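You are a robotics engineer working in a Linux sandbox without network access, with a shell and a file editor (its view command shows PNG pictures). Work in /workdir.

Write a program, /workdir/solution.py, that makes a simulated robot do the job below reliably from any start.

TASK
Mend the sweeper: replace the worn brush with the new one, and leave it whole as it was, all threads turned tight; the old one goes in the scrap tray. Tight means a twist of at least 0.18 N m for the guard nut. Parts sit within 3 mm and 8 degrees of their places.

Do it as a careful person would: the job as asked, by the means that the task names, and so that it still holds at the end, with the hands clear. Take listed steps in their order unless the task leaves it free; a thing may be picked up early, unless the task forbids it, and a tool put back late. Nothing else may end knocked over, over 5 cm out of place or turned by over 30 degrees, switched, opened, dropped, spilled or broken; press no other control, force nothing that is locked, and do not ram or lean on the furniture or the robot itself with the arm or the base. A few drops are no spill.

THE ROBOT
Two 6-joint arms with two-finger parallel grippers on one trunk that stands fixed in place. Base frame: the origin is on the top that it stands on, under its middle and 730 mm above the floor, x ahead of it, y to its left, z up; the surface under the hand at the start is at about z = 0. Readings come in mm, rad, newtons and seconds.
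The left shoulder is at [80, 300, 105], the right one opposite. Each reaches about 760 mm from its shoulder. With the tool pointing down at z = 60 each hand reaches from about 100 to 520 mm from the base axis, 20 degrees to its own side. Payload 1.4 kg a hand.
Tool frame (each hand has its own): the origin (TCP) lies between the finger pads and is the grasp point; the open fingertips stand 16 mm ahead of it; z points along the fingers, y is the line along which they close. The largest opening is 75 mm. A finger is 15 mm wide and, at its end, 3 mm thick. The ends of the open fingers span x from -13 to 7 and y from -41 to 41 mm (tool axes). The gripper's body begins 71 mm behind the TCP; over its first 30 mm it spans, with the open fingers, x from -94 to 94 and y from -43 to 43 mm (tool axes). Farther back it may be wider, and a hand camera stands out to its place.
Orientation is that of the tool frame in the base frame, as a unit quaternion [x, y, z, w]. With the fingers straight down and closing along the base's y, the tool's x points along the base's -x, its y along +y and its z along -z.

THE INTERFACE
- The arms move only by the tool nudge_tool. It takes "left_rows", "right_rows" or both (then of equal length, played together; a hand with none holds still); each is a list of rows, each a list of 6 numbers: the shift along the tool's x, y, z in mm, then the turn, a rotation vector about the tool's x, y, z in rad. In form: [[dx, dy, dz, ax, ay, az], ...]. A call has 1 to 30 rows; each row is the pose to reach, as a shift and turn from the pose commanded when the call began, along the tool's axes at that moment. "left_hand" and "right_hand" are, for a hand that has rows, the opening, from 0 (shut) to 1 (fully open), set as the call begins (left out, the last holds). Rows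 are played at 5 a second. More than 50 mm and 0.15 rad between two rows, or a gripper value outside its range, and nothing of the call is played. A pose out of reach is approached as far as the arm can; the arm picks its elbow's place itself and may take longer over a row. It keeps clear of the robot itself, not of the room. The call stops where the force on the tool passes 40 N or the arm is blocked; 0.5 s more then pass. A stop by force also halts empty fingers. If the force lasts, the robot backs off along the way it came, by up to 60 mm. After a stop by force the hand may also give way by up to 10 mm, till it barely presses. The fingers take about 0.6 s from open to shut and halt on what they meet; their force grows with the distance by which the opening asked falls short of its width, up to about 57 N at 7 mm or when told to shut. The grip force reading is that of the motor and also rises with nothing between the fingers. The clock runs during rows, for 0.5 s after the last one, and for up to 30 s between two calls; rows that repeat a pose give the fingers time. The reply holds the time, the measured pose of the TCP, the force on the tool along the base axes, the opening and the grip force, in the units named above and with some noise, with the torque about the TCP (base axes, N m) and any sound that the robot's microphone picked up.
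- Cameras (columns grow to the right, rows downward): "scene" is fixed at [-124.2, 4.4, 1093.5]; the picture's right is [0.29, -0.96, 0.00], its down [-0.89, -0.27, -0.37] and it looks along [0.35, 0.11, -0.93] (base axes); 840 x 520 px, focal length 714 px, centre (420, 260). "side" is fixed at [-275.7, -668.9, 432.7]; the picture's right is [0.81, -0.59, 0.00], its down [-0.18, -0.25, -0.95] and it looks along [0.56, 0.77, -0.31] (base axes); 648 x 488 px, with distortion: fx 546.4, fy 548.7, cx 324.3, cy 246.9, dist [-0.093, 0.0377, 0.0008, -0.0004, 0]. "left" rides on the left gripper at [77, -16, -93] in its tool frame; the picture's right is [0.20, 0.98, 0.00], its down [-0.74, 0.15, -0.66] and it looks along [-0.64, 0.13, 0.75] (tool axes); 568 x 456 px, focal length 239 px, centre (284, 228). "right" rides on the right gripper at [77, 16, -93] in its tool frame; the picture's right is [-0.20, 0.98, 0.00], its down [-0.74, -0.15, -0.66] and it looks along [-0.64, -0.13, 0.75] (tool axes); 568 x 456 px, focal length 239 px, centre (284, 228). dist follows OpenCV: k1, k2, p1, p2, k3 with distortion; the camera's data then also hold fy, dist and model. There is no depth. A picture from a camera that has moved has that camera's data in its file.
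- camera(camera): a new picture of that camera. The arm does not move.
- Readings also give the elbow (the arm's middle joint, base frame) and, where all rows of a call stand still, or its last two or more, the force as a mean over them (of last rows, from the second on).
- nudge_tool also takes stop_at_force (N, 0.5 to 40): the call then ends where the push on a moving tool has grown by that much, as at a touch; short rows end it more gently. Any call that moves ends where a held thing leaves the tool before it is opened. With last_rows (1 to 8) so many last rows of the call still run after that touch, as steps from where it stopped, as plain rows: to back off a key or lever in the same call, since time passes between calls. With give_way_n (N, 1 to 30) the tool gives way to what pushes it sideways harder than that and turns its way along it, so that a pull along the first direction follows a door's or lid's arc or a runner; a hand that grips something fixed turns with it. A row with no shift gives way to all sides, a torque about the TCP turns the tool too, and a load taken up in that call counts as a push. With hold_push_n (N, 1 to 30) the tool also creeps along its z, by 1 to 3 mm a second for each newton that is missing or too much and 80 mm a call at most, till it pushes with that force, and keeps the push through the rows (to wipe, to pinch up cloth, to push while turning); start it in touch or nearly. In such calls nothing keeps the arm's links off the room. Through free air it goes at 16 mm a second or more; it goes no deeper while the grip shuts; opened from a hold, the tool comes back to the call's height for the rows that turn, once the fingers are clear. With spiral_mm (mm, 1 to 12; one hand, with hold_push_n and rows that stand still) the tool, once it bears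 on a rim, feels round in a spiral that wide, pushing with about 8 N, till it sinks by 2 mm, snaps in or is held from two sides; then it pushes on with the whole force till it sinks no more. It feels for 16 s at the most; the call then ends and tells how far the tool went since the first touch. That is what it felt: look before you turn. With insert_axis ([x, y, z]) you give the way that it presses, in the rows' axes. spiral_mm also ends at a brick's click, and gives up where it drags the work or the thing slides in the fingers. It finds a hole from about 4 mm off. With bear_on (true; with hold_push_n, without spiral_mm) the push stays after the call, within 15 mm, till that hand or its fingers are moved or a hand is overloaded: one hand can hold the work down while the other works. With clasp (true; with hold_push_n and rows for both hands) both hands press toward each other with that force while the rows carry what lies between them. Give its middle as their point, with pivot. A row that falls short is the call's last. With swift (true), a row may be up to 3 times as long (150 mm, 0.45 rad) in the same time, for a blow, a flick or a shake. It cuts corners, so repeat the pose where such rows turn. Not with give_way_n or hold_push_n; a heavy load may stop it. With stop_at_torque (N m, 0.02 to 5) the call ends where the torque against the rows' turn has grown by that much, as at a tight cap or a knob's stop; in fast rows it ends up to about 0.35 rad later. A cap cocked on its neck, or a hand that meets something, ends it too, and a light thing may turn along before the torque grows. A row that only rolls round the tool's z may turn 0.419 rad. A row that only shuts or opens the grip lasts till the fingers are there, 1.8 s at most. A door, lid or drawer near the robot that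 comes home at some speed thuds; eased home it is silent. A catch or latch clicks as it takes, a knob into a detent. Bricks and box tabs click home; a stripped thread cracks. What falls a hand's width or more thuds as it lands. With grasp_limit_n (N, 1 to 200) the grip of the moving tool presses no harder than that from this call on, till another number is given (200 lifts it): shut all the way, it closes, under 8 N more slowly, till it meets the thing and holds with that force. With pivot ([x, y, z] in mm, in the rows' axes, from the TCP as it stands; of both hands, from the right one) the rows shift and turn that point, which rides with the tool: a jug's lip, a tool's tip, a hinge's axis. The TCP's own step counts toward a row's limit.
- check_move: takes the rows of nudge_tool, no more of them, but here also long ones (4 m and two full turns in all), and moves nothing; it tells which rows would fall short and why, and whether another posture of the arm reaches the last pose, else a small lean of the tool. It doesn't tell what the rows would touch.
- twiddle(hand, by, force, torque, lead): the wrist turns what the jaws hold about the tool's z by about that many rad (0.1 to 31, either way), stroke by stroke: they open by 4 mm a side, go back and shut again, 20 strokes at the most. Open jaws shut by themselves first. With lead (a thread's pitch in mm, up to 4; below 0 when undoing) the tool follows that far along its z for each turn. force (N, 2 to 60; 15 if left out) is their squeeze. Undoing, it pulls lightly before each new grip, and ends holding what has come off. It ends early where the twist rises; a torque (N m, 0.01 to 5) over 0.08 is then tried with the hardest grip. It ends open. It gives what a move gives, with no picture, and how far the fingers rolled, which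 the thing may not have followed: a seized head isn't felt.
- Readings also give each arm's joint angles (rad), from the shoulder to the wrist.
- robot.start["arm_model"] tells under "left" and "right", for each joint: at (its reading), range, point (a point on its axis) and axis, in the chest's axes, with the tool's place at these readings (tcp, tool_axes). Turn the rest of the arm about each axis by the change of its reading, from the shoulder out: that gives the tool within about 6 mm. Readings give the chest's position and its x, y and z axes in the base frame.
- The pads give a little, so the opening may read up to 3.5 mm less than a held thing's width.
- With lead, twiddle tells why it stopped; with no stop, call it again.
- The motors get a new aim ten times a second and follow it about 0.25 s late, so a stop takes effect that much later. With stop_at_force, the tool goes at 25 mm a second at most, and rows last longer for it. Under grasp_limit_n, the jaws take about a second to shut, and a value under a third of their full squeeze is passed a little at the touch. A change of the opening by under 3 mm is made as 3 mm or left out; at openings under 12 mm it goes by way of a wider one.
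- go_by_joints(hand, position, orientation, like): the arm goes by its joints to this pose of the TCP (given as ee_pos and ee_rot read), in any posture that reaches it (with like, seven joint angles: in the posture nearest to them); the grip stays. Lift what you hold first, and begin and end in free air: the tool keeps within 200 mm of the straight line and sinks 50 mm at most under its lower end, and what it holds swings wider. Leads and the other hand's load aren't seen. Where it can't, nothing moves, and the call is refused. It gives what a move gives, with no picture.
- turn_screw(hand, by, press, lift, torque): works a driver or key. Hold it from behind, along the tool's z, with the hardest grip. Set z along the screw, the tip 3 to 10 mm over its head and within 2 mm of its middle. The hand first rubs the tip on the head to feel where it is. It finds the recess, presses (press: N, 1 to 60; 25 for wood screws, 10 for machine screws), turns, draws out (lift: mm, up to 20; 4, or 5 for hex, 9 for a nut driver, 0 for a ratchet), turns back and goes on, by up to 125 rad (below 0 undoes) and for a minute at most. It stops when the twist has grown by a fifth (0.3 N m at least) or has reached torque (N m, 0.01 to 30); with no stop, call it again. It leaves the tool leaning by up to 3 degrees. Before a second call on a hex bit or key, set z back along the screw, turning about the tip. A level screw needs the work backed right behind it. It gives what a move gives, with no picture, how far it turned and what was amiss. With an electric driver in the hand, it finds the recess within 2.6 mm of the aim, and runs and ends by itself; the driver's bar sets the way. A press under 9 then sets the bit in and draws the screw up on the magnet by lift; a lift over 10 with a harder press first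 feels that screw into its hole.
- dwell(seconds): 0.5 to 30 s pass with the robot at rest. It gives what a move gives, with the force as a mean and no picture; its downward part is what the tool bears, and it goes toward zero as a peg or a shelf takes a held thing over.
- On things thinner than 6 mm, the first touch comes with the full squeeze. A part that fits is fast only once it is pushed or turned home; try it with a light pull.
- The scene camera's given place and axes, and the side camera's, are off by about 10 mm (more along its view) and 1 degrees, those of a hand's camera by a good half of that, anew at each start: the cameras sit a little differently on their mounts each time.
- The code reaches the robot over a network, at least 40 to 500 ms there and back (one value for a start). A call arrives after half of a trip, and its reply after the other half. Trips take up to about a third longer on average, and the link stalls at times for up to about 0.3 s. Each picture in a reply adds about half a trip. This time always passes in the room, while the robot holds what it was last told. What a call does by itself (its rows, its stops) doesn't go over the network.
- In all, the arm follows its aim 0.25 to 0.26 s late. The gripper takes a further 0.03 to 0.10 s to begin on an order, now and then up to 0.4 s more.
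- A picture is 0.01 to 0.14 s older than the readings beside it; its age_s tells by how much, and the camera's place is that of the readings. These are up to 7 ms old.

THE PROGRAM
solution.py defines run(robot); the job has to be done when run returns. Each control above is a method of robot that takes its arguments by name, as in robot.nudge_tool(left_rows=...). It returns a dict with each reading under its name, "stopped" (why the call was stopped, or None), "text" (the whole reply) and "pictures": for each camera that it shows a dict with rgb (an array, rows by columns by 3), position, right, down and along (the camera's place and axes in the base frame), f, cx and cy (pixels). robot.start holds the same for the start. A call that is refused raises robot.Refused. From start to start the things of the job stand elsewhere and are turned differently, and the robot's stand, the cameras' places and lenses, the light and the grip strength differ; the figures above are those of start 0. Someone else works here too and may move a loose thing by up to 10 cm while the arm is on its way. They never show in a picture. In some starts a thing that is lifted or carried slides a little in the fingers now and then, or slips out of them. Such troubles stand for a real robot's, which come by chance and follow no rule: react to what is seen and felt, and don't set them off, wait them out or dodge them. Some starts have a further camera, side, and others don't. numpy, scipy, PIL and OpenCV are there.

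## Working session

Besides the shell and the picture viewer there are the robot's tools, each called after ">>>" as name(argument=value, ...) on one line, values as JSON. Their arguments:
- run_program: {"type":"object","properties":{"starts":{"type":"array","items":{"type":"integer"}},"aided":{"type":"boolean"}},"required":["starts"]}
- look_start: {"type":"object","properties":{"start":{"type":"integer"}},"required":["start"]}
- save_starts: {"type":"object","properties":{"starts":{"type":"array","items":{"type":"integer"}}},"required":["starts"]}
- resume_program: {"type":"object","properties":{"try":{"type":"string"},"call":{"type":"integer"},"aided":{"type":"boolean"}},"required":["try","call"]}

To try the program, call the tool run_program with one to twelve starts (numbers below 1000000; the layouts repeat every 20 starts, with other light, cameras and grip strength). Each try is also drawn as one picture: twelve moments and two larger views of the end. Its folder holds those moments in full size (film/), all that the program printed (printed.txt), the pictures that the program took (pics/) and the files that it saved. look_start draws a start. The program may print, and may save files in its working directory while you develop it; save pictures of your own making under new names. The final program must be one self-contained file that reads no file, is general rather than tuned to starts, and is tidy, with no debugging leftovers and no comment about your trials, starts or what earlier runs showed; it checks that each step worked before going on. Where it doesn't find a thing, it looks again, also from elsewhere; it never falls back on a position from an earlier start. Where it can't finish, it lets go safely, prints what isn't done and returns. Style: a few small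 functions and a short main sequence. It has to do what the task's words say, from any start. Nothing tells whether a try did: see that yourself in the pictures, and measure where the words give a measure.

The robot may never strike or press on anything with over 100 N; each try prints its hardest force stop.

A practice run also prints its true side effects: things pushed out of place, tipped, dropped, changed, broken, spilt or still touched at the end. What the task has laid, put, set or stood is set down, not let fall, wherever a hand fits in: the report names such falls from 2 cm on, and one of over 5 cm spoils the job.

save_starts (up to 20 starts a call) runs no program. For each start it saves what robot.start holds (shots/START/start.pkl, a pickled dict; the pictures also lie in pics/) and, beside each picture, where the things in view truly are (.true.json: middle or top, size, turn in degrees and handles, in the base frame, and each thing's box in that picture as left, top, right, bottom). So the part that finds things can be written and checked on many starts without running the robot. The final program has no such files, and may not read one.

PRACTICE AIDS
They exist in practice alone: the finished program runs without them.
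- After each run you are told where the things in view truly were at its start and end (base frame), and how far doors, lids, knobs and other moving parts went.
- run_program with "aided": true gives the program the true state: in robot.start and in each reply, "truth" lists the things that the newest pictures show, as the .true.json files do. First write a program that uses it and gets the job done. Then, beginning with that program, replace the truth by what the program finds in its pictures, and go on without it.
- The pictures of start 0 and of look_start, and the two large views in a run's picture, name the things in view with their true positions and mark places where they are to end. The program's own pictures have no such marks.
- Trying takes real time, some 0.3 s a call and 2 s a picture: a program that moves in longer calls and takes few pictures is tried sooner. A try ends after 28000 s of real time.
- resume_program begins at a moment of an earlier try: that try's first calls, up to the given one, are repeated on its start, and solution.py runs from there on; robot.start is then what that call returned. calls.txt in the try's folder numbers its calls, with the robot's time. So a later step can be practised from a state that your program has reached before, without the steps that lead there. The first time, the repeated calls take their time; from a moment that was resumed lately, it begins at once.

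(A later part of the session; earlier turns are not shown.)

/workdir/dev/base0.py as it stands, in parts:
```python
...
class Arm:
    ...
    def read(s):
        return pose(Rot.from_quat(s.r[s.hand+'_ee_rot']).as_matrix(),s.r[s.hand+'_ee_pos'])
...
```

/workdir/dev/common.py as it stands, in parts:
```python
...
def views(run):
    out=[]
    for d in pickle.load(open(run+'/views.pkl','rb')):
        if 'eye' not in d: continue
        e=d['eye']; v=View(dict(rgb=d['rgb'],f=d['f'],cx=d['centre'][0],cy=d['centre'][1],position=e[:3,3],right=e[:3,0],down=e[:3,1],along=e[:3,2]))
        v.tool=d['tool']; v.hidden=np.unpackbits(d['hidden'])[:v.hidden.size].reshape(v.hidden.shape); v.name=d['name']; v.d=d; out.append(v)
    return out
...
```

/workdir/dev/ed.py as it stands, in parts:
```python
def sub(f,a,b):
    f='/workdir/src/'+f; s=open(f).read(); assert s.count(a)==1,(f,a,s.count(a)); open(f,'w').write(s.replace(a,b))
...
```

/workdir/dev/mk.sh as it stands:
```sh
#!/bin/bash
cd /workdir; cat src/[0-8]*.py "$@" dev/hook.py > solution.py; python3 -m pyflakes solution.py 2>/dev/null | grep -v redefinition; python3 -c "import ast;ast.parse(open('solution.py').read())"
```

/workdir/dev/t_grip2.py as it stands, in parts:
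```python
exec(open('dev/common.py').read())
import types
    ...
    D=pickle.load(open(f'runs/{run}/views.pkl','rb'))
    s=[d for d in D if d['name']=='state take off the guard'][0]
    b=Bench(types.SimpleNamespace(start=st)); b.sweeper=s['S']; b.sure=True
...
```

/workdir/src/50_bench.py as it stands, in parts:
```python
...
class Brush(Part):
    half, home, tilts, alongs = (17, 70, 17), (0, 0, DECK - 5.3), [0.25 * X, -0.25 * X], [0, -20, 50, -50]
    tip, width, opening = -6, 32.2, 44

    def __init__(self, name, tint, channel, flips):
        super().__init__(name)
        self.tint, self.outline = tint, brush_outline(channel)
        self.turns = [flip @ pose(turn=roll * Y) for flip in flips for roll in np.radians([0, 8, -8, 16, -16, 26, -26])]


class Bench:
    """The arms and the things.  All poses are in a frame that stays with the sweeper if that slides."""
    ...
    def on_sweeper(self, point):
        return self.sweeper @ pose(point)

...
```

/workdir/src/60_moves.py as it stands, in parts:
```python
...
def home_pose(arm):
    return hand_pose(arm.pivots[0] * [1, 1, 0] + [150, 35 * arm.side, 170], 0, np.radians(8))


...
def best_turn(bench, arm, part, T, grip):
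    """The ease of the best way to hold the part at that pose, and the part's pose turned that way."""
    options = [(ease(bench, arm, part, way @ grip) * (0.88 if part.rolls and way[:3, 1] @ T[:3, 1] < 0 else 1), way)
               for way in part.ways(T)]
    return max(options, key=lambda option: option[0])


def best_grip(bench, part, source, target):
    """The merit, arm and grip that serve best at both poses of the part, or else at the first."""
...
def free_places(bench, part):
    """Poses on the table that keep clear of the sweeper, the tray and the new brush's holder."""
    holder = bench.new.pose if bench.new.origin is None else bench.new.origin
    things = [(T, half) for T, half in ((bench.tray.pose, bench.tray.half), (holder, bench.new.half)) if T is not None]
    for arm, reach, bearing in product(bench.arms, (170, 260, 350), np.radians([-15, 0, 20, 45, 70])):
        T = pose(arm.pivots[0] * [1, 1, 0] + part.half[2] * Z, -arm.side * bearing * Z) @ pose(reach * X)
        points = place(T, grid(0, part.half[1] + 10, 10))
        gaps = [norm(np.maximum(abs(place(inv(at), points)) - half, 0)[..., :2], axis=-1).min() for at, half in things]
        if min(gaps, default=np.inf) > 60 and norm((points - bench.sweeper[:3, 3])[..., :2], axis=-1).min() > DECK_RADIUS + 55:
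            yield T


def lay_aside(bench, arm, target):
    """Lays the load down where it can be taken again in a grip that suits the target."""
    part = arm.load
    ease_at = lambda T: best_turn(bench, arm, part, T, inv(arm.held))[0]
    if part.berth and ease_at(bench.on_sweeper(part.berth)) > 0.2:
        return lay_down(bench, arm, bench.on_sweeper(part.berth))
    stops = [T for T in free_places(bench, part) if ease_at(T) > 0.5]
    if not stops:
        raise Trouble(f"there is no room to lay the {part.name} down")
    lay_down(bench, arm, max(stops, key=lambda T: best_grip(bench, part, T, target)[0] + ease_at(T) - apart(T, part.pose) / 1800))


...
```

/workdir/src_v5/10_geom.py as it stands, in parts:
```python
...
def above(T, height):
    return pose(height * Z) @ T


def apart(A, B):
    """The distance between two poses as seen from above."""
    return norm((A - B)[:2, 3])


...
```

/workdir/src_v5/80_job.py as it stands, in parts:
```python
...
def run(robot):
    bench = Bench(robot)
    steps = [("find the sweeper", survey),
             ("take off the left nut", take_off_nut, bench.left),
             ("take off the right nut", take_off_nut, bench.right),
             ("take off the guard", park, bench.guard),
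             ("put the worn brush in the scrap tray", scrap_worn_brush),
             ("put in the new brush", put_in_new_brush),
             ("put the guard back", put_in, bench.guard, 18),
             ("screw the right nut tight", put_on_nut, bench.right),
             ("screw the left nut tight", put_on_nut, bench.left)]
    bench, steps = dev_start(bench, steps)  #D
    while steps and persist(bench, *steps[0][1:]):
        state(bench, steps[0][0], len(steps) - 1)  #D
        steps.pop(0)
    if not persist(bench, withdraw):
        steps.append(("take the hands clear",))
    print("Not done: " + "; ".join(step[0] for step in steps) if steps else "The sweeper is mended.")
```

View /workdir/start0/pics/000_scene.png

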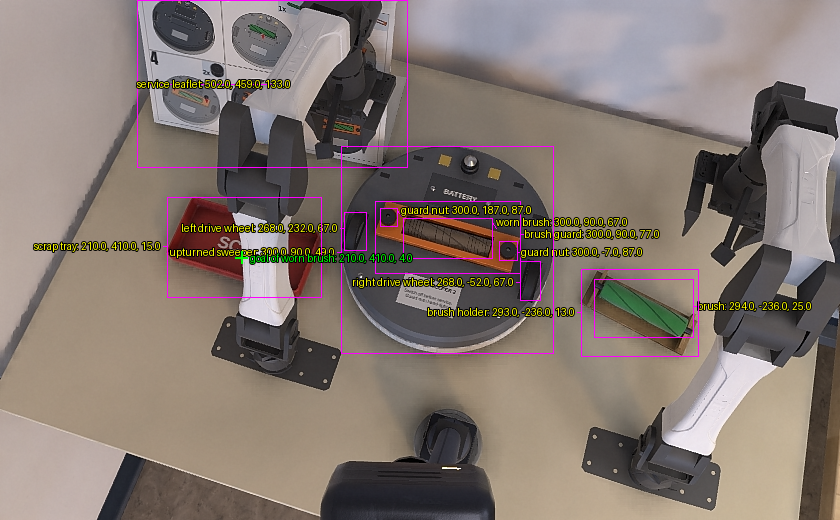

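```bash
cd /workdir; cp -r src src_v6; python - <<'EOF'
exec(open('dev/ed.py').read())
sub('50_bench.py','[0, -20, 50, -50]','[0, -20, -30, 50, -50]')
sub('60_moves.py','[150, 35 * arm.side, 170]','[150, 70 * arm.side, 170]')
sub('60_moves.py','key=lambda T: best_grip(bench, part, T, target)[0] + ease_at(T)','key=lambda T: 2 * best_grip(bench, part, T, target)[0] + ease_at(T)')
EOF
cat > dev/t_all.py <<'EOF'
exec(open('dev/common.py').read())
import types,os,time
runs={}
for r in sorted(glob.glob('runs/01[27]_start*')):
    n=int(r.split('start')[1])
    if os.path.exists(r+'/views.pkl') and n not in (50,106): runs[n%20]=r
runs[6]='runs/015_start66'; runs[10]='runs/017_start110'
for L in sorted(runs):
    run=runs[L]; st=pickle.load(open(f'shots/{L}/start.pkl','rb'))
    D=pickle.load(open(run+'/views.pkl','rb')); S={d['name'][6:]:d for d in D if d['name'].startswith('state')}
    def load(name):
        s=S[name]; b=Bench(types.SimpleNamespace(start=st)); b.sweeper=s['S']; b.sure=True
        for p in b.parts: p.pose=s['parts'][p.name]; p.sure=s['sure'][p.name]
        for a,d in zip(b.arms,s['arms']): a.error=d['error']
        return b
    tr={t['name']:t for t in json.load(open(glob.glob(f'shots/{L}/pics/*scene.true.json')[0]))} if 0 else None
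    out=[]
    def rep(b,p,src,tgt):
        m,a,g=best_grip(b,p,src,tgt); ok=best_turn(b,a,p,tgt,g)[0]
        out.append(f'{p.name[:5]} {a.name[0]} {m:.2f}/{ok:.2f} y{g[1,3]:.0f}'); return a,g,ok
    try:
        b=load('take off the right nut'); b.busy=b.right; rep(b,b.guard,b.guard.pose,b.on_sweeper(b.guard.berth))
        b=load('take off the guard'); b.busy=b.right; b.tray.pose=b.on_sweeper((-90,320,15)); rep(b,b.worn,b.worn.pose,above(b.tray.pose,6))
        b=load('put the worn brush in the scrap tray'); b.tray.pose=b.on_sweeper((-90,320,15)); b.busy=b.right
        newp=[d['parts']['new brush'] for d in D if 'parts' in d and d['parts'].get('new brush') is not None][0]
        b.new.pose=newp; b.new.sure=True; tgt=b.on_sweeper(b.new.home); a,g,ok=rep(b,b.new,newp,tgt)
        if ok<=0:
            b.new.origin=newp; ease_at=lambda T: best_turn(b,a,b.new,T,g)[0]
            stops=[(T,best_grip(b,b.new,T,tgt)[0],ease_at(T)) for T in free_places(b,b.new) if ease_at(T)>0.5]
            for w in (1,2):
                T,m,e=max(stops,key=lambda s:w*s[1]+s[2]-apart(s[0],newp)/1800); out.append(f'[w{w} {T[:2,3].round()} {m:.2f} {e:.2f}]')
        b=load('put in the new brush'); b.busy=b.right; rep(b,b.guard,b.guard.pose,b.on_sweeper(b.guard.home))
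        b=load('put the guard back')
        for arm in b.arms: b.busy=b.right; n=b.nuts[arm]; rep(b,n,n.pose,b.on_sweeper(n.home))
    except KeyError as e: out.append(str(e))
    print(L,b.sweeper[:2,3].round(),' | '.join(out),flush=True)
EOF
timeout 560 python dev/t_all.py
```

```text
0 [300.  87.] guard r 1.01/0.99 y-6 | worn  l 0.90/0.85 y5 | new b r 0.99/0.98 y-6 | guard r 1.01/0.98 y-6 | left  l 1.00/1.00 y-5 | right r 1.06/1.00 y-5
1 [409. -46.] guard r 0.99/0.97 y-6 | worn  l 0.85/0.96 y6 | new b r 0.97/0.97 y-6 | guard r 1.00/0.97 y-6 | left  l 0.96/1.00 y-6 | right r 1.06/1.00 y-5
2 [312.  35.] guard r 1.04/0.99 y-5 | worn  l 0.89/0.94 y5 | new b r 1.02/0.98 y-5 | guard r 1.04/0.98 y-5 | left  l 1.00/1.00 y-5 | right r 1.06/1.00 y-5
3 [396.  52.] guard l 0.87/0.97 y7 | worn  l 0.88/0.95 y5 | new b r 0.93/0.88 y-6 | guard l 0.87/0.97 y7 | left  l 1.00/1.00 y-5 | right r 1.04/0.97 y-5
4 [401. -15.] guard r 1.00/0.98 y-6 | worn  l 0.93/0.95 y6 | new b r 1.01/0.97 y-5 | guard r 1.00/0.97 y-6 | left  l 1.00/1.00 y-5 | right r 1.06/1.00 y-5
5 [399. -63.] guard r 1.03/0.98 y-5 | worn  l 0.86/0.95 y7 | new b r 1.02/0.97 y-5 | guard r 1.03/0.97 y-5 | left  r 1.02/1.00 y-6 | right r 1.06/1.00 y-5
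6 [411. -92.] guard r 0.99/0.97 y-6 | worn  l 0.62/0.96 y36 | new b r 1.01/0.97 y-5 | guard r 0.99/0.97 y-6 | left  r 1.02/1.00 y-6 | right r 1.06/1.00 y-5
7 [406. -65.] guard r 1.00/0.97 y-6 | worn  l 0.88/0.96 y5 | new b r 1.00/0.97 y-5 | guard r 1.00/0.97 y-6 | left  r 1.02/1.00 y-6 | right r 1.06/1.00 y-5
8 [352. -11.] guard r 1.00/0.98 y-6 | worn  l 0.96/0.95 y5 | new b r 1.00/0.98 y-5 | guard r 1.00/0.98 y-6 | left  l 1.00/1.00 y-5 | right r 1.06/1.00 y-5
9 [404.  35.] guard l 0.94/0.98 y6 | worn  l 0.96/0.95 y5 | new b r 0.41/-0.43 y5 | [w1 [ 230. -300.] 0.97 0.95] | [w2 [ 230. -300.] 0.97 0.95] | guard l 0.94/0.97 y6 | left  l 1.00/1.00 y-5 | right r 1.06/1.00 y-5
10 [399. -77.] guard r 1.03/0.97 y-5 | worn  l 0.88/0.96 y5 | new b r 0.41/-0.16 y5 | [w1 [ 224. -344.] 1.01 0.95] | [w2 [ 224. -344.] 1.01 0.95] | guard r 1.03/0.97 y-5 | left  r 1.02/1.00 y-6 | right r 1.06/1.00 y-5
11 [355. -21.] guard r 1.04/0.98 y-5 | worn  l 0.96/0.95 y5 | new b r 1.02/0.98 y-5 | guard r 1.04/0.98 y-5 | left  l 1.00/1.00 y-5 | right r 1.06/1.00 y-5
12 [355. -10.] guard r 1.04/0.98 y-5 | worn  l 0.96/0.95 y5 | new b r 0.41/-0.29 y5 | [w1 [ 398. -390.] 1.01 0.95] | [w2 [ 398. -390.] 1.01 0.95] | guard r 1.04/0.98 y-5 | left  r 1.02/1.00 y-6 | right r 1.06/1.00 y-5
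19 [406. -58.] guard r 1.00/0.97 y-6 | worn  l 0.86/0.95 y7 | new b r 0.42/-0.19 y5 | [w1 [ 398. -390.] 1.01 0.95] | [w2 [ 398. -390.] 1.01 0.95] | guard r 1.00/0.97 y-6 | left  r 1.02/1.00 y-6 | right r 1.06/1.00 y-5
```

```bash
cd /workdir; dev/mk.sh; cat dev/hook.py | head -80
```

```text
# ---- development only
import pickle as _pk, traceback as _tb
_LOG=[]; _N=[0]; _F=open('dbg.txt','w'); _T={}
def dbg(*a):
    print(*a,file=_F); _F.flush()
def pv(T): return f'{T[:3,3].round(1)} {np.degrees(turn_of(T)).round(1)}'
np.set_printoptions(suppress=True,linewidth=200)
class _Spy:
    def __init__(s,r): s._r=r; s.start=r.start; s.Refused=r.Refused; s.n=0
    def __getattr__(s,k):
        f=getattr(s._r,k)
        def g(**a):
            r=f(**a); s.n+=1
            txt=[l for l in r['text'].split('\n') if not l.startswith(('left_','right_','chest','clock','taken','head pan'))]
            h='left' if ('left_rows' in a or a.get('hand')=='left') else 'right'
            aa={x:(f'{len(y)}x{np.round(y[-1],2).tolist()}' if x.endswith('_rows') and x!='last_rows' else (round(y,2) if isinstance(y,float) else y)) for x,y in a.items()}
            dbg(f'  [{s.n}]',aa,*([f"t={r['clock']} p={r[h+'_ee_pos']} F={r[h+'_ft_force']} M={r[h+'_ft_torque']} w={r[h+'_width']} g={r[h+'_gripper_force']}"] if 'clock' in r else []),*txt)
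            s.last=r; _N[0]=s.n
            new=[]
            for x in r.get('truth') or []:
                if 'centre' not in x or 'wheel' in x['name']: continue
                old=_T.setdefault(x['name'],[]); c=np.array(x['centre'])
                if all(norm(c-o)>2.5 for o in old[-2 if 'nut' in x['name'] else -1:]): new.append((x['name'],x['centre'],x.get('yaw'),x.get('tilt')))
                else: 
                    o=min(old[-2:],key=lambda o:norm(c-o)); old[:]=[p for p in old if p is not o]; c=o
                old.append(c)
            if new: dbg('  TRUE',new)
            return r
        return g
def keep(view,name,**k):
    _LOG.append(dict(name=name,rgb=view.rgb,f=view.f,centre=view.centre,eye=view.eye.copy(),tool=getattr(view,'tool',None),hidden=np.packbits(view.hidden),**k))
def state(b,name='',left=None):
    _LOG.append(dict(name='state '+name,n=_N[0],left=left,S=b.sweeper,busy=b.busy.name,parts={p.name:p.pose for p in b.parts+[b.tray]},sure={p.name:p.sure for p in b.parts+[b.tray]},heights=[n.height for n in b.nuts.values()],
        arms=[dict(mount=a.mount,error=a.error,doubt=a.doubt,aim=a.aim,given_mount=a.given_mount,held=a.held,sag=a.sag,load=a.load and a.load.name) for a in b.arms]))
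    dbg('STATE',name,_N[0])
def dev_start(b,steps):
    if '_STATES' in globals() and b.robot.start['clock']>1:
        s=restore(b)
        if s.get('left'): steps=steps[-s['left']:]
    if 'dev_steps' in globals(): steps=dev_steps(b,steps)
    return b,steps
_run=run
def run(robot):
    robot=_Spy(robot)
    if '_STATES' in globals() and robot.start['clock']>1: patch_start(robot)
    try: _run(robot)
    except Exception:
        dbg(_tb.format_exc()); print("CRASH", _tb.format_exc()[-300:])
    finally: _pk.dump(_LOG,open('views.pkl','wb'))
```

>>> run_program(starts=[112,113,114,115,116,117,118,119,126,146,129,130])

```text
start 112: the program ran to its end; ended at 1231 s after 481 calls; force stops 0; side effects: none; picture: runs/018_start112/film.png
truly, at the start (base frame, mm): brush middle [230.0, -356.0, 25.0], turned -69.0 degrees; brush guard middle [350.0, -10.0, 77.0], turned -90.0 degrees; guard nut middle [350.0, 87.0, 87.0], turned -90.0 degrees; guard nut middle [350.0, -107.0, 87.0], turned -90.0 degrees; worn brush middle [350.0, -10.0, 67.0], turned -90.0 degrees; scrap tray top [260.0, 310.0, 4.0], turned -90.0 degrees; right drive wheel middle [318.0, -152.0, 67.0], turned to -0.0 degrees (shut 0.0, open 360.0); scrap tray middle [260.0, 310.0, 15.0], turned -90.0 degrees; service leaflet middle [572.0, 356.0, 133.0], turned -89.0 degrees; left drive wheel middle [318.0, 132.0, 67.0], turned to -0.0 degrees (shut 0.0, open 360.0); brush holder middle [230.0, -356.0, 13.0], turned 21.0 degrees; upturned sweeper middle [350.0, -10.0, 49.0], turned -90.0 degrees
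truly, at the end (base frame, mm): brush middle [352.0, -9.0, 66.0], turned -90.0 degrees; brush guard middle [352.0, -10.0, 76.0], turned -90.0 degrees; guard nut middle [352.0, 87.0, 87.0], turned -150.0 degrees; guard nut middle [352.0, -107.0, 87.0], turned -115.0 degrees; worn brush middle [261.0, 310.0, 21.0], turned -90.0 degrees; scrap tray top [260.0, 310.0, 4.0], turned -90.0 degrees; brush holder middle [230.0, -356.0, 13.0], turned 21.0 degrees; scrap tray middle [260.0, 310.0, 15.0], turned -90.0 degrees; right drive wheel middle [320.0, -152.0, 67.0], turned to -0.0 degrees (shut 0.0, open 360.0); left drive wheel middle [320.0, 132.0, 67.0], turned to -0.0 degrees (shut 0.0, open 360.0); service leaflet middle [572.0, 356.0, 133.0], turned -89.0 degrees; upturned sweeper middle [352.0, -10.0, 49.0], turned -90.0 degrees
truly, parts that move: right drive wheel turns from 0 (shut) to 360 (open) degrees: -0 at the start, -0 to -0 on the way, -0 at the end; left drive wheel turns from 0 (shut) to 360 (open) degrees: -0 at the start, -0 to -0 on the way, -0 at the end
The sweeper is mended.

start 113: the program ran to its end; ended at 1041 s after 458 calls; force stops 0; side effects: none; picture: runs/018_start113/film.png
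truly, at the start (base frame, mm): brush middle [309.0, -250.0, 25.0], turned -89.0 degrees; brush guard middle [300.0, 90.0, 77.0], turned -90.0 degrees; guard nut middle [300.0, 187.0, 87.0], turned -90.0 degrees; guard nut middle [300.0, -7.0, 87.0], turned -90.0 degrees; worn brush middle [300.0, 90.0, 67.0], turned -90.0 degrees; scrap tray top [210.0, 410.0, 4.0], turned -90.0 degrees; left drive wheel middle [268.0, 232.0, 67.0], turned to -0.0 degrees (shut 0.0, open 360.0); brush holder middle [308.0, -250.0, 13.0], turned 1.0 degrees; service leaflet middle [529.0, 465.0, 133.0], turned -91.0 degrees; upturned sweeper middle [300.0, 90.0, 49.0], turned -90.0 degrees; scrap tray middle [210.0, 410.0, 15.0], turned -90.0 degrees; right drive wheel middle [268.0, -52.0, 67.0], turned to -0.0 degrees (shut 0.0, open 360.0); desk lamp middle [520.0, -699.0, 258.0], turned -30.0 degrees
truly, at the end (base frame, mm): brush middle [301.0, 91.0, 66.0], turned -90.0 degrees; brush guard middle [300.0, 90.0, 76.0], turned -90.0 degrees; guard nut middle [301.0, 187.0, 87.0], turned -108.0 degrees; guard nut middle [301.0, -7.0, 87.0], turned -120.0 degrees; worn brush middle [210.0, 414.0, 21.0], turned 89.0 degrees; scrap tray top [210.0, 410.0, 4.0], turned -90.0 degrees; scrap tray middle [210.0, 410.0, 15.0], turned -90.0 degrees; left drive wheel middle [268.0, 232.0, 67.0], turned to -0.0 degrees (shut 0.0, open 360.0); brush holder middle [308.0, -250.0, 13.0], turned 1.0 degrees; upturned sweeper middle [301.0, 90.0, 49.0], turned -90.0 degrees; right drive wheel middle [269.0, -52.0, 67.0], turned to -0.0 degrees (shut 0.0, open 360.0); service leaflet middle [529.0, 465.0, 133.0], turned -91.0 degrees; cube bin middle [210.0, -720.0, 93.0], turned -90.0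 degrees; desk lamp middle [520.0, -699.0, 258.0], turned -30.0 degrees
truly, parts that move: left drive wheel turns from 0 (shut) to 360 (open) degrees: -0 at the start, -0 to -0 on the way, -0 at the end; right drive wheel turns from 0 (shut) to 360 (open) degrees: -0 at the start, -0 to -0 on the way, -0 at the end
The sweeper is mended.

start 114: the program ran to its end; ended at 1277 s after 573 calls; force stops 0; side effects: none; picture: runs/018_start114/film.png
truly, at the start (base frame, mm): brush middle [223.0, -350.0, 25.0], turned -120.0 degrees; brush guard middle [400.0, -60.0, 77.0], turned -90.0 degrees; guard nut middle [400.0, 37.0, 87.0], turned -90.0 degrees; guard nut middle [400.0, -157.0, 87.0], turned -90.0 degrees; worn brush middle [400.0, -60.0, 67.0], turned -90.0 degrees; scrap tray top [310.0, 260.0, 4.0], turned -90.0 degrees; right drive wheel middle [368.0, -202.0, 67.0], turned to -0.0 degrees (shut 0.0, open 360.0); scrap tray middle [310.0, 260.0, 15.0], turned -90.0 degrees; service leaflet middle [600.0, 315.0, 133.0], turned -85.0 degrees; brush holder middle [222.0, -349.0, 13.0], turned -30.0 degrees; left drive wheel middle [368.0, 82.0, 67.0], turned to -0.0 degrees (shut 0.0, open 360.0); upturned sweeper middle [400.0, -60.0, 49.0], turned -90.0 degrees
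truly, at the end (base frame, mm): brush middle [400.0, -60.0, 66.0], turned -90.0 degrees; brush guard middle [399.0, -60.0, 76.0], turned -90.0 degrees; guard nut middle [400.0, 37.0, 87.0], turned -146.0 degrees; guard nut middle [400.0, -157.0, 87.0], turned -105.0 degrees; worn brush middle [308.0, 260.0, 21.0], turned -89.0 degrees; scrap tray top [310.0, 260.0, 4.0], turned -90.0 degrees; brush holder middle [223.0, -350.0, 13.0], turned -30.0 degrees; scrap tray middle [310.0, 260.0, 15.0], turned -90.0 degrees; right drive wheel middle [368.0, -202.0, 67.0], turned to -0.0 degrees (shut 0.0, open 360.0); left drive wheel middle [368.0, 82.0, 67.0], turned to -0.0 degrees (shut 0.0, open 360.0); upturned sweeper middle [400.0, -60.0, 49.0], turned -90.0 degrees; service leaflet middle [600.0, 315.0, 133.0], turned -85.0 degrees
truly, parts that move: right drive wheel turns from 0 (shut) to 360 (open) degrees: -0 at the start, -0 to -0 on the way, -0 at the end; left drive wheel turns from 0 (shut) to 360 (open) degrees: -0 at the start, -0 to -0 on the way, -0 at the end
Trouble: the guard didn't go into its place
Trouble: the right nut didn't stay where it was put
The sweeper is mended.

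start 115: the program ran to its end; ended at 1230 s after 482 calls; force stops 0; side effects: none; picture: runs/018_start115/film.png
truly, at the start (base frame, mm): brush middle [333.0, -289.0, 25.0], turned -103.0 degrees; brush guard middle [400.0, 40.0, 77.0], turned -90.0 degrees; guard nut middle [400.0, 137.0, 87.0], turned -90.0 degrees; guard nut middle [400.0, -57.0, 87.0], turned -90.0 degrees; worn brush middle [400.0, 40.0, 67.0], turned -90.0 degrees; scrap tray top [310.0, 360.0, 4.0], turned -90.0 degrees; left drive wheel middle [368.0, 182.0, 67.0], turned to -0.0 degrees (shut 0.0, open 360.0); brush holder middle [332.0, -289.0, 13.0], turned -13.0 degrees; scrap tray middle [310.0, 360.0, 15.0], turned -90.0 degrees; right drive wheel middle [368.0, -102.0, 67.0], turned to -0.0 degrees (shut 0.0, open 360.0); service leaflet middle [585.0, 413.0, 133.0], turned -89.0 degrees; upturned sweeper middle [400.0, 40.0, 49.0], turned -90.0 degrees
truly, at the end (base frame, mm): brush middle [402.0, 40.0, 66.0], turned -90.0 degrees; brush guard middle [401.0, 40.0, 76.0], turned -90.0 degrees; guard nut middle [402.0, 137.0, 87.0], turned -116.0 degrees; guard nut middle [402.0, -57.0, 87.0], turned -111.0 degrees; worn brush middle [309.0, 363.0, 21.0], turned -90.0 degrees; scrap tray top [310.0, 360.0, 4.0], turned -90.0 degrees; scrap tray middle [310.0, 360.0, 15.0], turned -90.0 degrees; brush holder middle [332.0, -288.0, 13.0], turned -13.0 degrees; left drive wheel middle [370.0, 182.0, 67.0], turned to -0.0 degrees (shut 0.0, open 360.0); right drive wheel middle [370.0, -102.0, 67.0], turned to -0.0 degrees (shut 0.0, open 360.0); service leaflet middle [585.0, 413.0, 133.0], turned -89.0 degrees; upturned sweeper middle [402.0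, 40.0, 49.0], turned -90.0 degrees; cube bin middle [310.0, -770.0, 93.0], turned -90.0 degrees
truly, parts that move: left drive wheel turns from 0 (shut) to 360 (open) degrees: -0 at the start, -0 to -0 on the way, -0 at the end; right drive wheel turns from 0 (shut) to 360 (open) degrees: -0 at the start, -0 to -0 on the way, -0 at the end
The sweeper is mended.

start 116: the program ran to its end; ended at 1264 s after 559 calls; force stops 0; side effects: none; picture: runs/018_start116/film.png
truly, at the start (base frame, mm): brush middle [310.0, -287.0, 25.0], turned -89.0 degrees; brush guard middle [300.0, 40.0, 77.0], turned -90.0 degrees; guard nut middle [300.0, 137.0, 87.0], turned -90.0 degrees; guard nut middle [300.0, -57.0, 87.0], turned -90.0 degrees; worn brush middle [300.0, 40.0, 67.0], turned -90.0 degrees; scrap tray top [210.0, 360.0, 4.0], turned -90.0 degrees; left drive wheel middle [268.0, 182.0, 67.0], turned to -0.0 degrees (shut 0.0, open 360.0); brush holder middle [309.0, -287.0, 13.0], turned 1.0 degrees; scrap tray middle [210.0, 360.0, 15.0], turned -90.0 degrees; service leaflet middle [438.0, 421.0, 133.0], turned -88.0 degrees; right drive wheel middle [268.0, -102.0, 67.0], turned to -0.0 degrees (shut 0.0, open 360.0); upturned sweeper middle [300.0, 40.0, 49.0], turned -90.0 degrees; desk lamp middle [520.0, -749.0, 258.0], turned -30.0 degrees
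truly, at the end (base frame, mm): brush middle [302.0, 41.0, 66.0], turned -90.0 degrees; brush guard middle [302.0, 41.0, 76.0], turned -90.0 degrees; guard nut middle [302.0, 137.0, 87.0], turned -106.0 degrees; guard nut middle [302.0, -57.0, 87.0], turned -116.0 degrees; worn brush middle [208.0, 365.0, 21.0], turned 90.0 degrees; scrap tray top [210.0, 360.0, 4.0], turned -90.0 degrees; scrap tray middle [210.0, 360.0, 15.0], turned -90.0 degrees; brush holder middle [310.0, -287.0, 13.0], turned 1.0 degrees; service leaflet middle [438.0, 421.0, 133.0], turned -88.0 degrees; left drive wheel middle [270.0, 182.0, 67.0], turned to -0.0 degrees (shut 0.0, open 360.0); right drive wheel middle [270.0, -102.0, 67.0], turned to -0.0 degrees (shut 0.0, open 360.0); upturned sweeper middle [302.0, 40.0, 49.0], turned -90.0 degrees; cube bin middle [210.0, -770.0, 93.0], turned -90.0 degrees
truly, parts that move: left drive wheel turns from 0 (shut) to 360 (open) degrees: -0 at the start, -0 to -0 on the way, -0 at the end; right drive wheel turns from 0 (shut) to 360 (open) degrees: -0 at the start, -0 to -0 on the way, -0 at the end
Trouble: the guard didn't go into its place
The sweeper is mended.

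start 117: the program ran to its end; ended at 1025 s after 453 calls; force stops 0; side effects: none; picture: runs/018_start117/film.png
truly, at the start (base frame, mm): brush middle [237.0, -351.0, 25.0], turned -122.0 degrees; brush guard middle [400.0, -60.0, 77.0], turned -90.0 degrees; guard nut middle [400.0, 37.0, 87.0], turned -90.0 degrees; guard nut middle [400.0, -157.0, 87.0], turned -90.0 degrees; worn brush middle [400.0, -60.0, 67.0], turned -90.0 degrees; scrap tray top [310.0, 260.0, 4.0], turned -90.0 degrees; right drive wheel middle [368.0, -202.0, 67.0], turned to -0.0 degrees (shut 0.0, open 360.0); scrap tray middle [310.0, 260.0, 15.0], turned -90.0 degrees; brush holder middle [236.0, -351.0, 13.0], turned -32.0 degrees; service leaflet middle [609.0, 319.0, 133.0], turned -89.0 degrees; left drive wheel middle [368.0, 82.0, 67.0], turned to -0.0 degrees (shut 0.0, open 360.0); upturned sweeper middle [400.0, -60.0, 49.0], turned -90.0 degrees
truly, at the end (base frame, mm): brush middle [402.0, -60.0, 66.0], turned -90.0 degrees; brush guard middle [402.0, -61.0, 77.0], turned -90.0 degrees; guard nut middle [402.0, 36.0, 87.0], turned -124.0 degrees; guard nut middle [402.0, -158.0, 87.0], turned -108.0 degrees; worn brush middle [310.0, 263.0, 21.0], turned -90.0 degrees; scrap tray top [310.0, 260.0, 4.0], turned -90.0 degrees; brush holder middle [236.0, -351.0, 13.0], turned -32.0 degrees; scrap tray middle [310.0, 260.0, 15.0], turned -90.0 degrees; right drive wheel middle [370.0, -203.0, 67.0], turned to -0.0 degrees (shut 0.0, open 360.0); left drive wheel middle [370.0, 81.0, 67.0], turned to -0.0 degrees (shut 0.0, open 360.0); upturned sweeper middle [402.0, -61.0, 49.0], turned -90.0 degrees; service leaflet middle [609.0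, 319.0, 133.0], turned -89.0 degrees
truly, parts that move: right drive wheel turns from 0 (shut) to 360 (open) degrees: -0 at the start, -0 to -0 on the way, -0 at the end; left drive wheel turns from 0 (shut) to 360 (open) degrees: -0 at the start, -0 to -0 on the way, -0 at the end
The sweeper is mended.

start 118: the program ran to its end; ended at 1069 s after 484 calls; force stops 0; side effects: none; picture: runs/018_start118/film.png
truly, at the start (base frame, mm): brush middle [337.0, -315.0, 25.0], turned -123.0 degrees; brush guard middle [350.0, 40.0, 77.0], turned -90.0 degrees; guard nut middle [350.0, 137.0, 87.0], turned -90.0 degrees; guard nut middle [350.0, -57.0, 87.0], turned -90.0 degrees; worn brush middle [350.0, 40.0, 67.0], turned -90.0 degrees; scrap tray top [260.0, 360.0, 4.0], turned -90.0 degrees; brush holder middle [336.0, -315.0, 13.0], turned -33.0 degrees; left drive wheel middle [318.0, 182.0, 67.0], turned to -0.0 degrees (shut 0.0, open 360.0); scrap tray middle [260.0, 360.0, 15.0], turned -90.0 degrees; service leaflet middle [571.0, 407.0, 133.0], turned -93.0 degrees; right drive wheel middle [318.0, -102.0, 67.0], turned to -0.0 degrees (shut 0.0, open 360.0); upturned sweeper middle [350.0, 40.0, 49.0], turned -90.0 degrees
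truly, at the end (base frame, mm): brush middle [351.0, 40.0, 66.0], turned -90.0 degrees; brush guard middle [350.0, 39.0, 76.0], turned -90.0 degrees; guard nut middle [351.0, 136.0, 87.0], turned -114.0 degrees; guard nut middle [351.0, -58.0, 87.0], turned -96.0 degrees; worn brush middle [263.0, 362.0, 21.0], turned -90.0 degrees; scrap tray top [260.0, 360.0, 4.0], turned -90.0 degrees; scrap tray middle [260.0, 360.0, 15.0], turned -90.0 degrees; brush holder middle [336.0, -315.0, 13.0], turned -33.0 degrees; left drive wheel middle [319.0, 181.0, 67.0], turned to -0.0 degrees (shut 0.0, open 360.0); right drive wheel middle [319.0, -103.0, 67.0], turned to -0.0 degrees (shut 0.0, open 360.0); service leaflet middle [571.0, 407.0, 133.0], turned -93.0 degrees; upturned sweeper middle [351.0, 39.0, 49.0], turned -90.0 degrees; cube bin middle [260.0, -770.0, 93.0], turned -90.0 degrees
truly, parts that move: left drive wheel turns from 0 (shut) to 360 (open) degrees: -0 at the start, -0 to -0 on the way, -0 at the end; right drive wheel turns from 0 (shut) to 360 (open) degrees: -0 at the start, -0 to -0 on the way, -0 at the end
The sweeper is mended.

start 119: the program ran to its end; ended at 1069 s after 479 calls; force stops 0; side effects: none; picture: runs/018_start119/film.png
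truly, at the start (base frame, mm): brush middle [229.0, -389.0, 25.0], turned -55.0 degrees; brush guard middle [400.0, -60.0, 77.0], turned -90.0 degrees; guard nut middle [400.0, 37.0, 87.0], turned -90.0 degrees; guard nut middle [400.0, -157.0, 87.0], turned -90.0 degrees; worn brush middle [400.0, -60.0, 67.0], turned -90.0 degrees; scrap tray top [310.0, 260.0, 4.0], turned -90.0 degrees; right drive wheel middle [368.0, -202.0, 67.0], turned to -0.0 degrees (shut 0.0, open 360.0); scrap tray middle [310.0, 260.0, 15.0], turned -90.0 degrees; service leaflet middle [612.0, 307.0, 133.0], turned -94.0 degrees; left drive wheel middle [368.0, 82.0, 67.0], turned to -0.0 degrees (shut 0.0, open 360.0); brush holder middle [228.0, -389.0, 13.0], turned 35.0 degrees; upturned sweeper middle [400.0, -60.0, 49.0], turned -90.0 degrees
truly, at the end (base frame, mm): brush middle [401.0, -60.0, 66.0], turned -90.0 degrees; brush guard middle [401.0, -61.0, 76.0], turned -90.0 degrees; guard nut middle [401.0, 36.0, 87.0], turned -111.0 degrees; guard nut middle [401.0, -158.0, 87.0], turned -108.0 degrees; worn brush middle [311.0, 259.0, 21.0], turned -90.0 degrees; scrap tray top [310.0, 260.0, 4.0], turned -90.0 degrees; brush holder middle [230.0, -388.0, 13.0], turned 35.0 degrees; scrap tray middle [310.0, 260.0, 15.0], turned -90.0 degrees; right drive wheel middle [369.0, -203.0, 67.0], turned to -0.0 degrees (shut 0.0, open 360.0); left drive wheel middle [369.0, 81.0, 67.0], turned to -0.0 degrees (shut 0.0, open 360.0); upturned sweeper middle [401.0, -61.0, 49.0], turned -90.0 degrees; service leaflet middle [612.0, 307.0, 133.0], turned -94.0 degrees
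truly, parts that move: right drive wheel turns from 0 (shut) to 360 (open) degrees: -0 at the start, -0 to -0 on the way, -0 at the end; left drive wheel turns from 0 (shut) to 360 (open) degrees: -0 at the start, -0 to -0 on the way, -0 at the end
The sweeper is mended.

start 126: the program ran to its end; ended at 1079 s after 477 calls; force stops 0; side effects: none; picture: runs/018_start126/film.png
truly, at the start (base frame, mm): brush middle [358.0, -401.0, 25.0], turned -120.0 degrees; brush guard middle [400.0, -110.0, 77.0], turned -90.0 degrees; guard nut middle [400.0, -13.0, 87.0], turned -90.0 degrees; guard nut middle [400.0, -207.0, 87.0], turned -90.0 degrees; worn brush middle [400.0, -110.0, 67.0], turned -90.0 degrees; scrap tray top [310.0, 210.0, 4.0], turned -90.0 degrees; right drive wheel middle [368.0, -252.0, 67.0], turned to -0.0 degrees (shut 0.0, open 360.0); scrap tray middle [310.0, 210.0, 15.0], turned -90.0 degrees; brush holder middle [358.0, -401.0, 13.0], turned -30.0 degrees; service leaflet middle [592.0, 256.0, 133.0], turned -89.0 degrees; upturned sweeper middle [400.0, -110.0, 49.0], turned -90.0 degrees; left drive wheel middle [368.0, 32.0, 67.0], turned to -0.0 degrees (shut 0.0, open 360.0)
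truly, at the end (base frame, mm): brush middle [401.0, -110.0, 66.0], turned -90.0 degrees; brush guard middle [401.0, -111.0, 76.0], turned -90.0 degrees; guard nut middle [401.0, -13.0, 87.0], turned -98.0 degrees; guard nut middle [401.0, -207.0, 87.0], turned -114.0 degrees; worn brush middle [315.0, 210.0, 21.0], turned -89.0 degrees; scrap tray top [310.0, 210.0, 4.0], turned -90.0 degrees; scrap tray middle [310.0, 210.0, 15.0], turned -90.0 degrees; brush holder middle [358.0, -401.0, 13.0], turned -29.0 degrees; right drive wheel middle [369.0, -252.0, 67.0], turned to -0.0 degrees (shut 0.0, open 360.0); upturned sweeper middle [401.0, -110.0, 49.0], turned -90.0 degrees; left drive wheel middle [369.0, 32.0, 67.0], turned to -0.0 degrees (shut 0.0, open 360.0); service leaflet middle [592.0, 256.0, 133.0], turned -89.0 degrees
truly, parts that move: right drive wheel turns from 0 (shut) to 360 (open) degrees: -0 at the start, -0 to -0 on the way, -0 at the end; left drive wheel turns from 0 (shut) to 360 (open) degrees: -0 at the start, -0 to -0 on the way, -0 at the end
Trouble: the left arm came to the end of its reach
The sweeper is mended.

start 146: the program ran to its end; ended at 1200 s after 460 calls; force stops 0; side effects: none; picture: runs/018_start146/film.png
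truly, at the start (base frame, mm): brush middle [358.0, -401.0, 25.0], turned -120.0 degrees; brush guard middle [400.0, -110.0, 77.0], turned -90.0 degrees; guard nut middle [400.0, -13.0, 87.0], turned -90.0 degrees; guard nut middle [400.0, -207.0, 87.0], turned -90.0 degrees; worn brush middle [400.0, -110.0, 67.0], turned -90.0 degrees; scrap tray top [310.0, 210.0, 4.0], turned -90.0 degrees; right drive wheel middle [368.0, -252.0, 67.0], turned to -0.0 degrees (shut 0.0, open 360.0); scrap tray middle [310.0, 210.0, 15.0], turned -90.0 degrees; brush holder middle [358.0, -401.0, 13.0], turned -30.0 degrees; service leaflet middle [592.0, 256.0, 133.0], turned -89.0 degrees; upturned sweeper middle [400.0, -110.0, 49.0], turned -90.0 degrees; left drive wheel middle [368.0, 32.0, 67.0], turned to -0.0 degrees (shut 0.0, open 360.0)
truly, at the end (base frame, mm): brush middle [401.0, -110.0, 66.0], turned -90.0 degrees; brush guard middle [402.0, -110.0, 77.0], turned -90.0 degrees; guard nut middle [401.0, -13.0, 87.0], turned -95.0 degrees; guard nut middle [401.0, -207.0, 87.0], turned -116.0 degrees; worn brush middle [315.0, 209.0, 21.0], turned -90.0 degrees; scrap tray top [310.0, 210.0, 4.0], turned -90.0 degrees; scrap tray middle [310.0, 210.0, 15.0], turned -90.0 degrees; right drive wheel middle [369.0, -252.0, 67.0], turned to -0.0 degrees (shut 0.0, open 360.0); brush holder middle [359.0, -402.0, 13.0], turned -30.0 degrees; upturned sweeper middle [401.0, -110.0, 49.0], turned -90.0 degrees; left drive wheel middle [369.0, 32.0, 67.0], turned to -0.0 degrees (shut 0.0, open 360.0); service leaflet middle [592.0, 256.0, 133.0], turned -89.0 degrees
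truly, parts that move: right drive wheel turns from 0 (shut) to 360 (open) degrees: -0 at the start, -0 to -0 on the way, -0 at the end; left drive wheel turns from 0 (shut) to 360 (open) degrees: -0 at the start, -0 to -0 on the way, -0 at the end
The sweeper is mended.

start 129: the program ran to its end; ended at 1181 s after 512 calls; force stops 0; side effects: none; picture: runs/018_start129/film.png
truly, at the start (base frame, mm): brush middle [401.0, -297.0, 25.0], turned -57.0 degrees; brush guard middle [400.0, 40.0, 77.0], turned -90.0 degrees; guard nut middle [400.0, 137.0, 87.0], turned -90.0 degrees; guard nut middle [400.0, -57.0, 87.0], turned -90.0 degrees; worn brush middle [400.0, 40.0, 67.0], turned -90.0 degrees; scrap tray top [310.0, 360.0, 4.0], turned -90.0 degrees; brush holder middle [401.0, -298.0, 13.0], turned 33.0 degrees; left drive wheel middle [368.0, 182.0, 67.0], turned to -0.0 degrees (shut 0.0, open 360.0); scrap tray middle [310.0, 360.0, 15.0], turned -90.0 degrees; right drive wheel middle [368.0, -102.0, 67.0], turned to -0.0 degrees (shut 0.0, open 360.0); service leaflet middle [603.0, 405.0, 133.0], turned -88.0 degrees; upturned sweeper middle [400.0, 40.0, 49.0], turned -90.0 degrees
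truly, at the end (base frame, mm): brush middle [402.0, 41.0, 66.0], turned -90.0 degrees; brush guard middle [401.0, 39.0, 76.0], turned -90.0 degrees; guard nut middle [401.0, 137.0, 87.0], turned -116.0 degrees; guard nut middle [402.0, -57.0, 87.0], turned -98.0 degrees; worn brush middle [310.0, 361.0, 21.0], turned -90.0 degrees; scrap tray top [310.0, 360.0, 4.0], turned -90.0 degrees; scrap tray middle [310.0, 360.0, 15.0], turned -90.0 degrees; brush holder middle [401.0, -297.0, 13.0], turned 33.0 degrees; left drive wheel middle [369.0, 182.0, 67.0], turned to -0.0 degrees (shut 0.0, open 360.0); right drive wheel middle [370.0, -102.0, 67.0], turned to -0.0 degrees (shut 0.0, open 360.0); service leaflet middle [603.0, 405.0, 133.0], turned -88.0 degrees; upturned sweeper middle [402.0, 40.0, 49.0], turned -90.0 degrees; cube bin middle [310.0, -770.0, 93.0], turned -90.0 degrees
truly, parts that move: left drive wheel turns from 0 (shut) to 360 (open) degrees: -0 at the start, -0 to -0 on the way, -0 at the end; right drive wheel turns from 0 (shut) to 360 (open) degrees: -0 at the start, -0 to -0 on the way, -0 at the end
Trouble: the guard didn't stay where it was put
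The sweeper is mended.

start 130: the program ran to its end; ended at 1180 s after 496 calls; force stops 0; side effects: none; picture: runs/018_start130/film.png
truly, at the start (base frame, mm): brush middle [402.0, -371.0, 25.0], turned -72.0 degrees; brush guard middle [400.0, -60.0, 77.0], turned -90.0 degrees; guard nut middle [400.0, 37.0, 87.0], turned -90.0 degrees; guard nut middle [400.0, -157.0, 87.0], turned -90.0 degrees; worn brush middle [400.0, -60.0, 67.0], turned -90.0 degrees; scrap tray top [310.0, 260.0, 4.0], turned -90.0 degrees; right drive wheel middle [368.0, -202.0, 67.0], turned to -0.0 degrees (shut 0.0, open 360.0); brush holder middle [402.0, -371.0, 13.0], turned 18.0 degrees; scrap tray middle [310.0, 260.0, 15.0], turned -90.0 degrees; service leaflet middle [612.0, 305.0, 133.0], turned -90.0 degrees; left drive wheel middle [368.0, 82.0, 67.0], turned to -0.0 degrees (shut 0.0, open 360.0); upturned sweeper middle [400.0, -60.0, 49.0], turned -90.0 degrees
truly, at the end (base frame, mm): brush middle [400.0, -60.0, 66.0], turned -90.0 degrees; brush guard middle [400.0, -60.0, 77.0], turned -90.0 degrees; guard nut middle [401.0, 37.0, 87.0], turned -133.0 degrees; guard nut middle [400.0, -157.0, 87.0], turned -112.0 degrees; worn brush middle [313.0, 259.0, 21.0], turned -90.0 degrees; scrap tray top [310.0, 260.0, 4.0], turned -90.0 degrees; scrap tray middle [310.0, 260.0, 15.0], turned -90.0 degrees; brush holder middle [401.0, -371.0, 13.0], turned 18.0 degrees; right drive wheel middle [368.0, -202.0, 67.0], turned to -0.0 degrees (shut 0.0, open 360.0); left drive wheel middle [369.0, 82.0, 67.0], turned to -0.0 degrees (shut 0.0, open 360.0); upturned sweeper middle [400.0, -60.0, 49.0], turned -90.0 degrees; service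 leaflet middle [612.0, 305.0, 133.0], turned -90.0 degrees
truly, parts that move: right drive wheel turns from 0 (shut) to 360 (open) degrees: -0 at the start, -0 to -0 on the way, -0 at the end; left drive wheel turns from 0 (shut) to 360 (open) degrees: -0 at the start, -0 to -0 on the way, -0 at the end
Trouble: the new brush needs another grip
The sweeper is mended.
```

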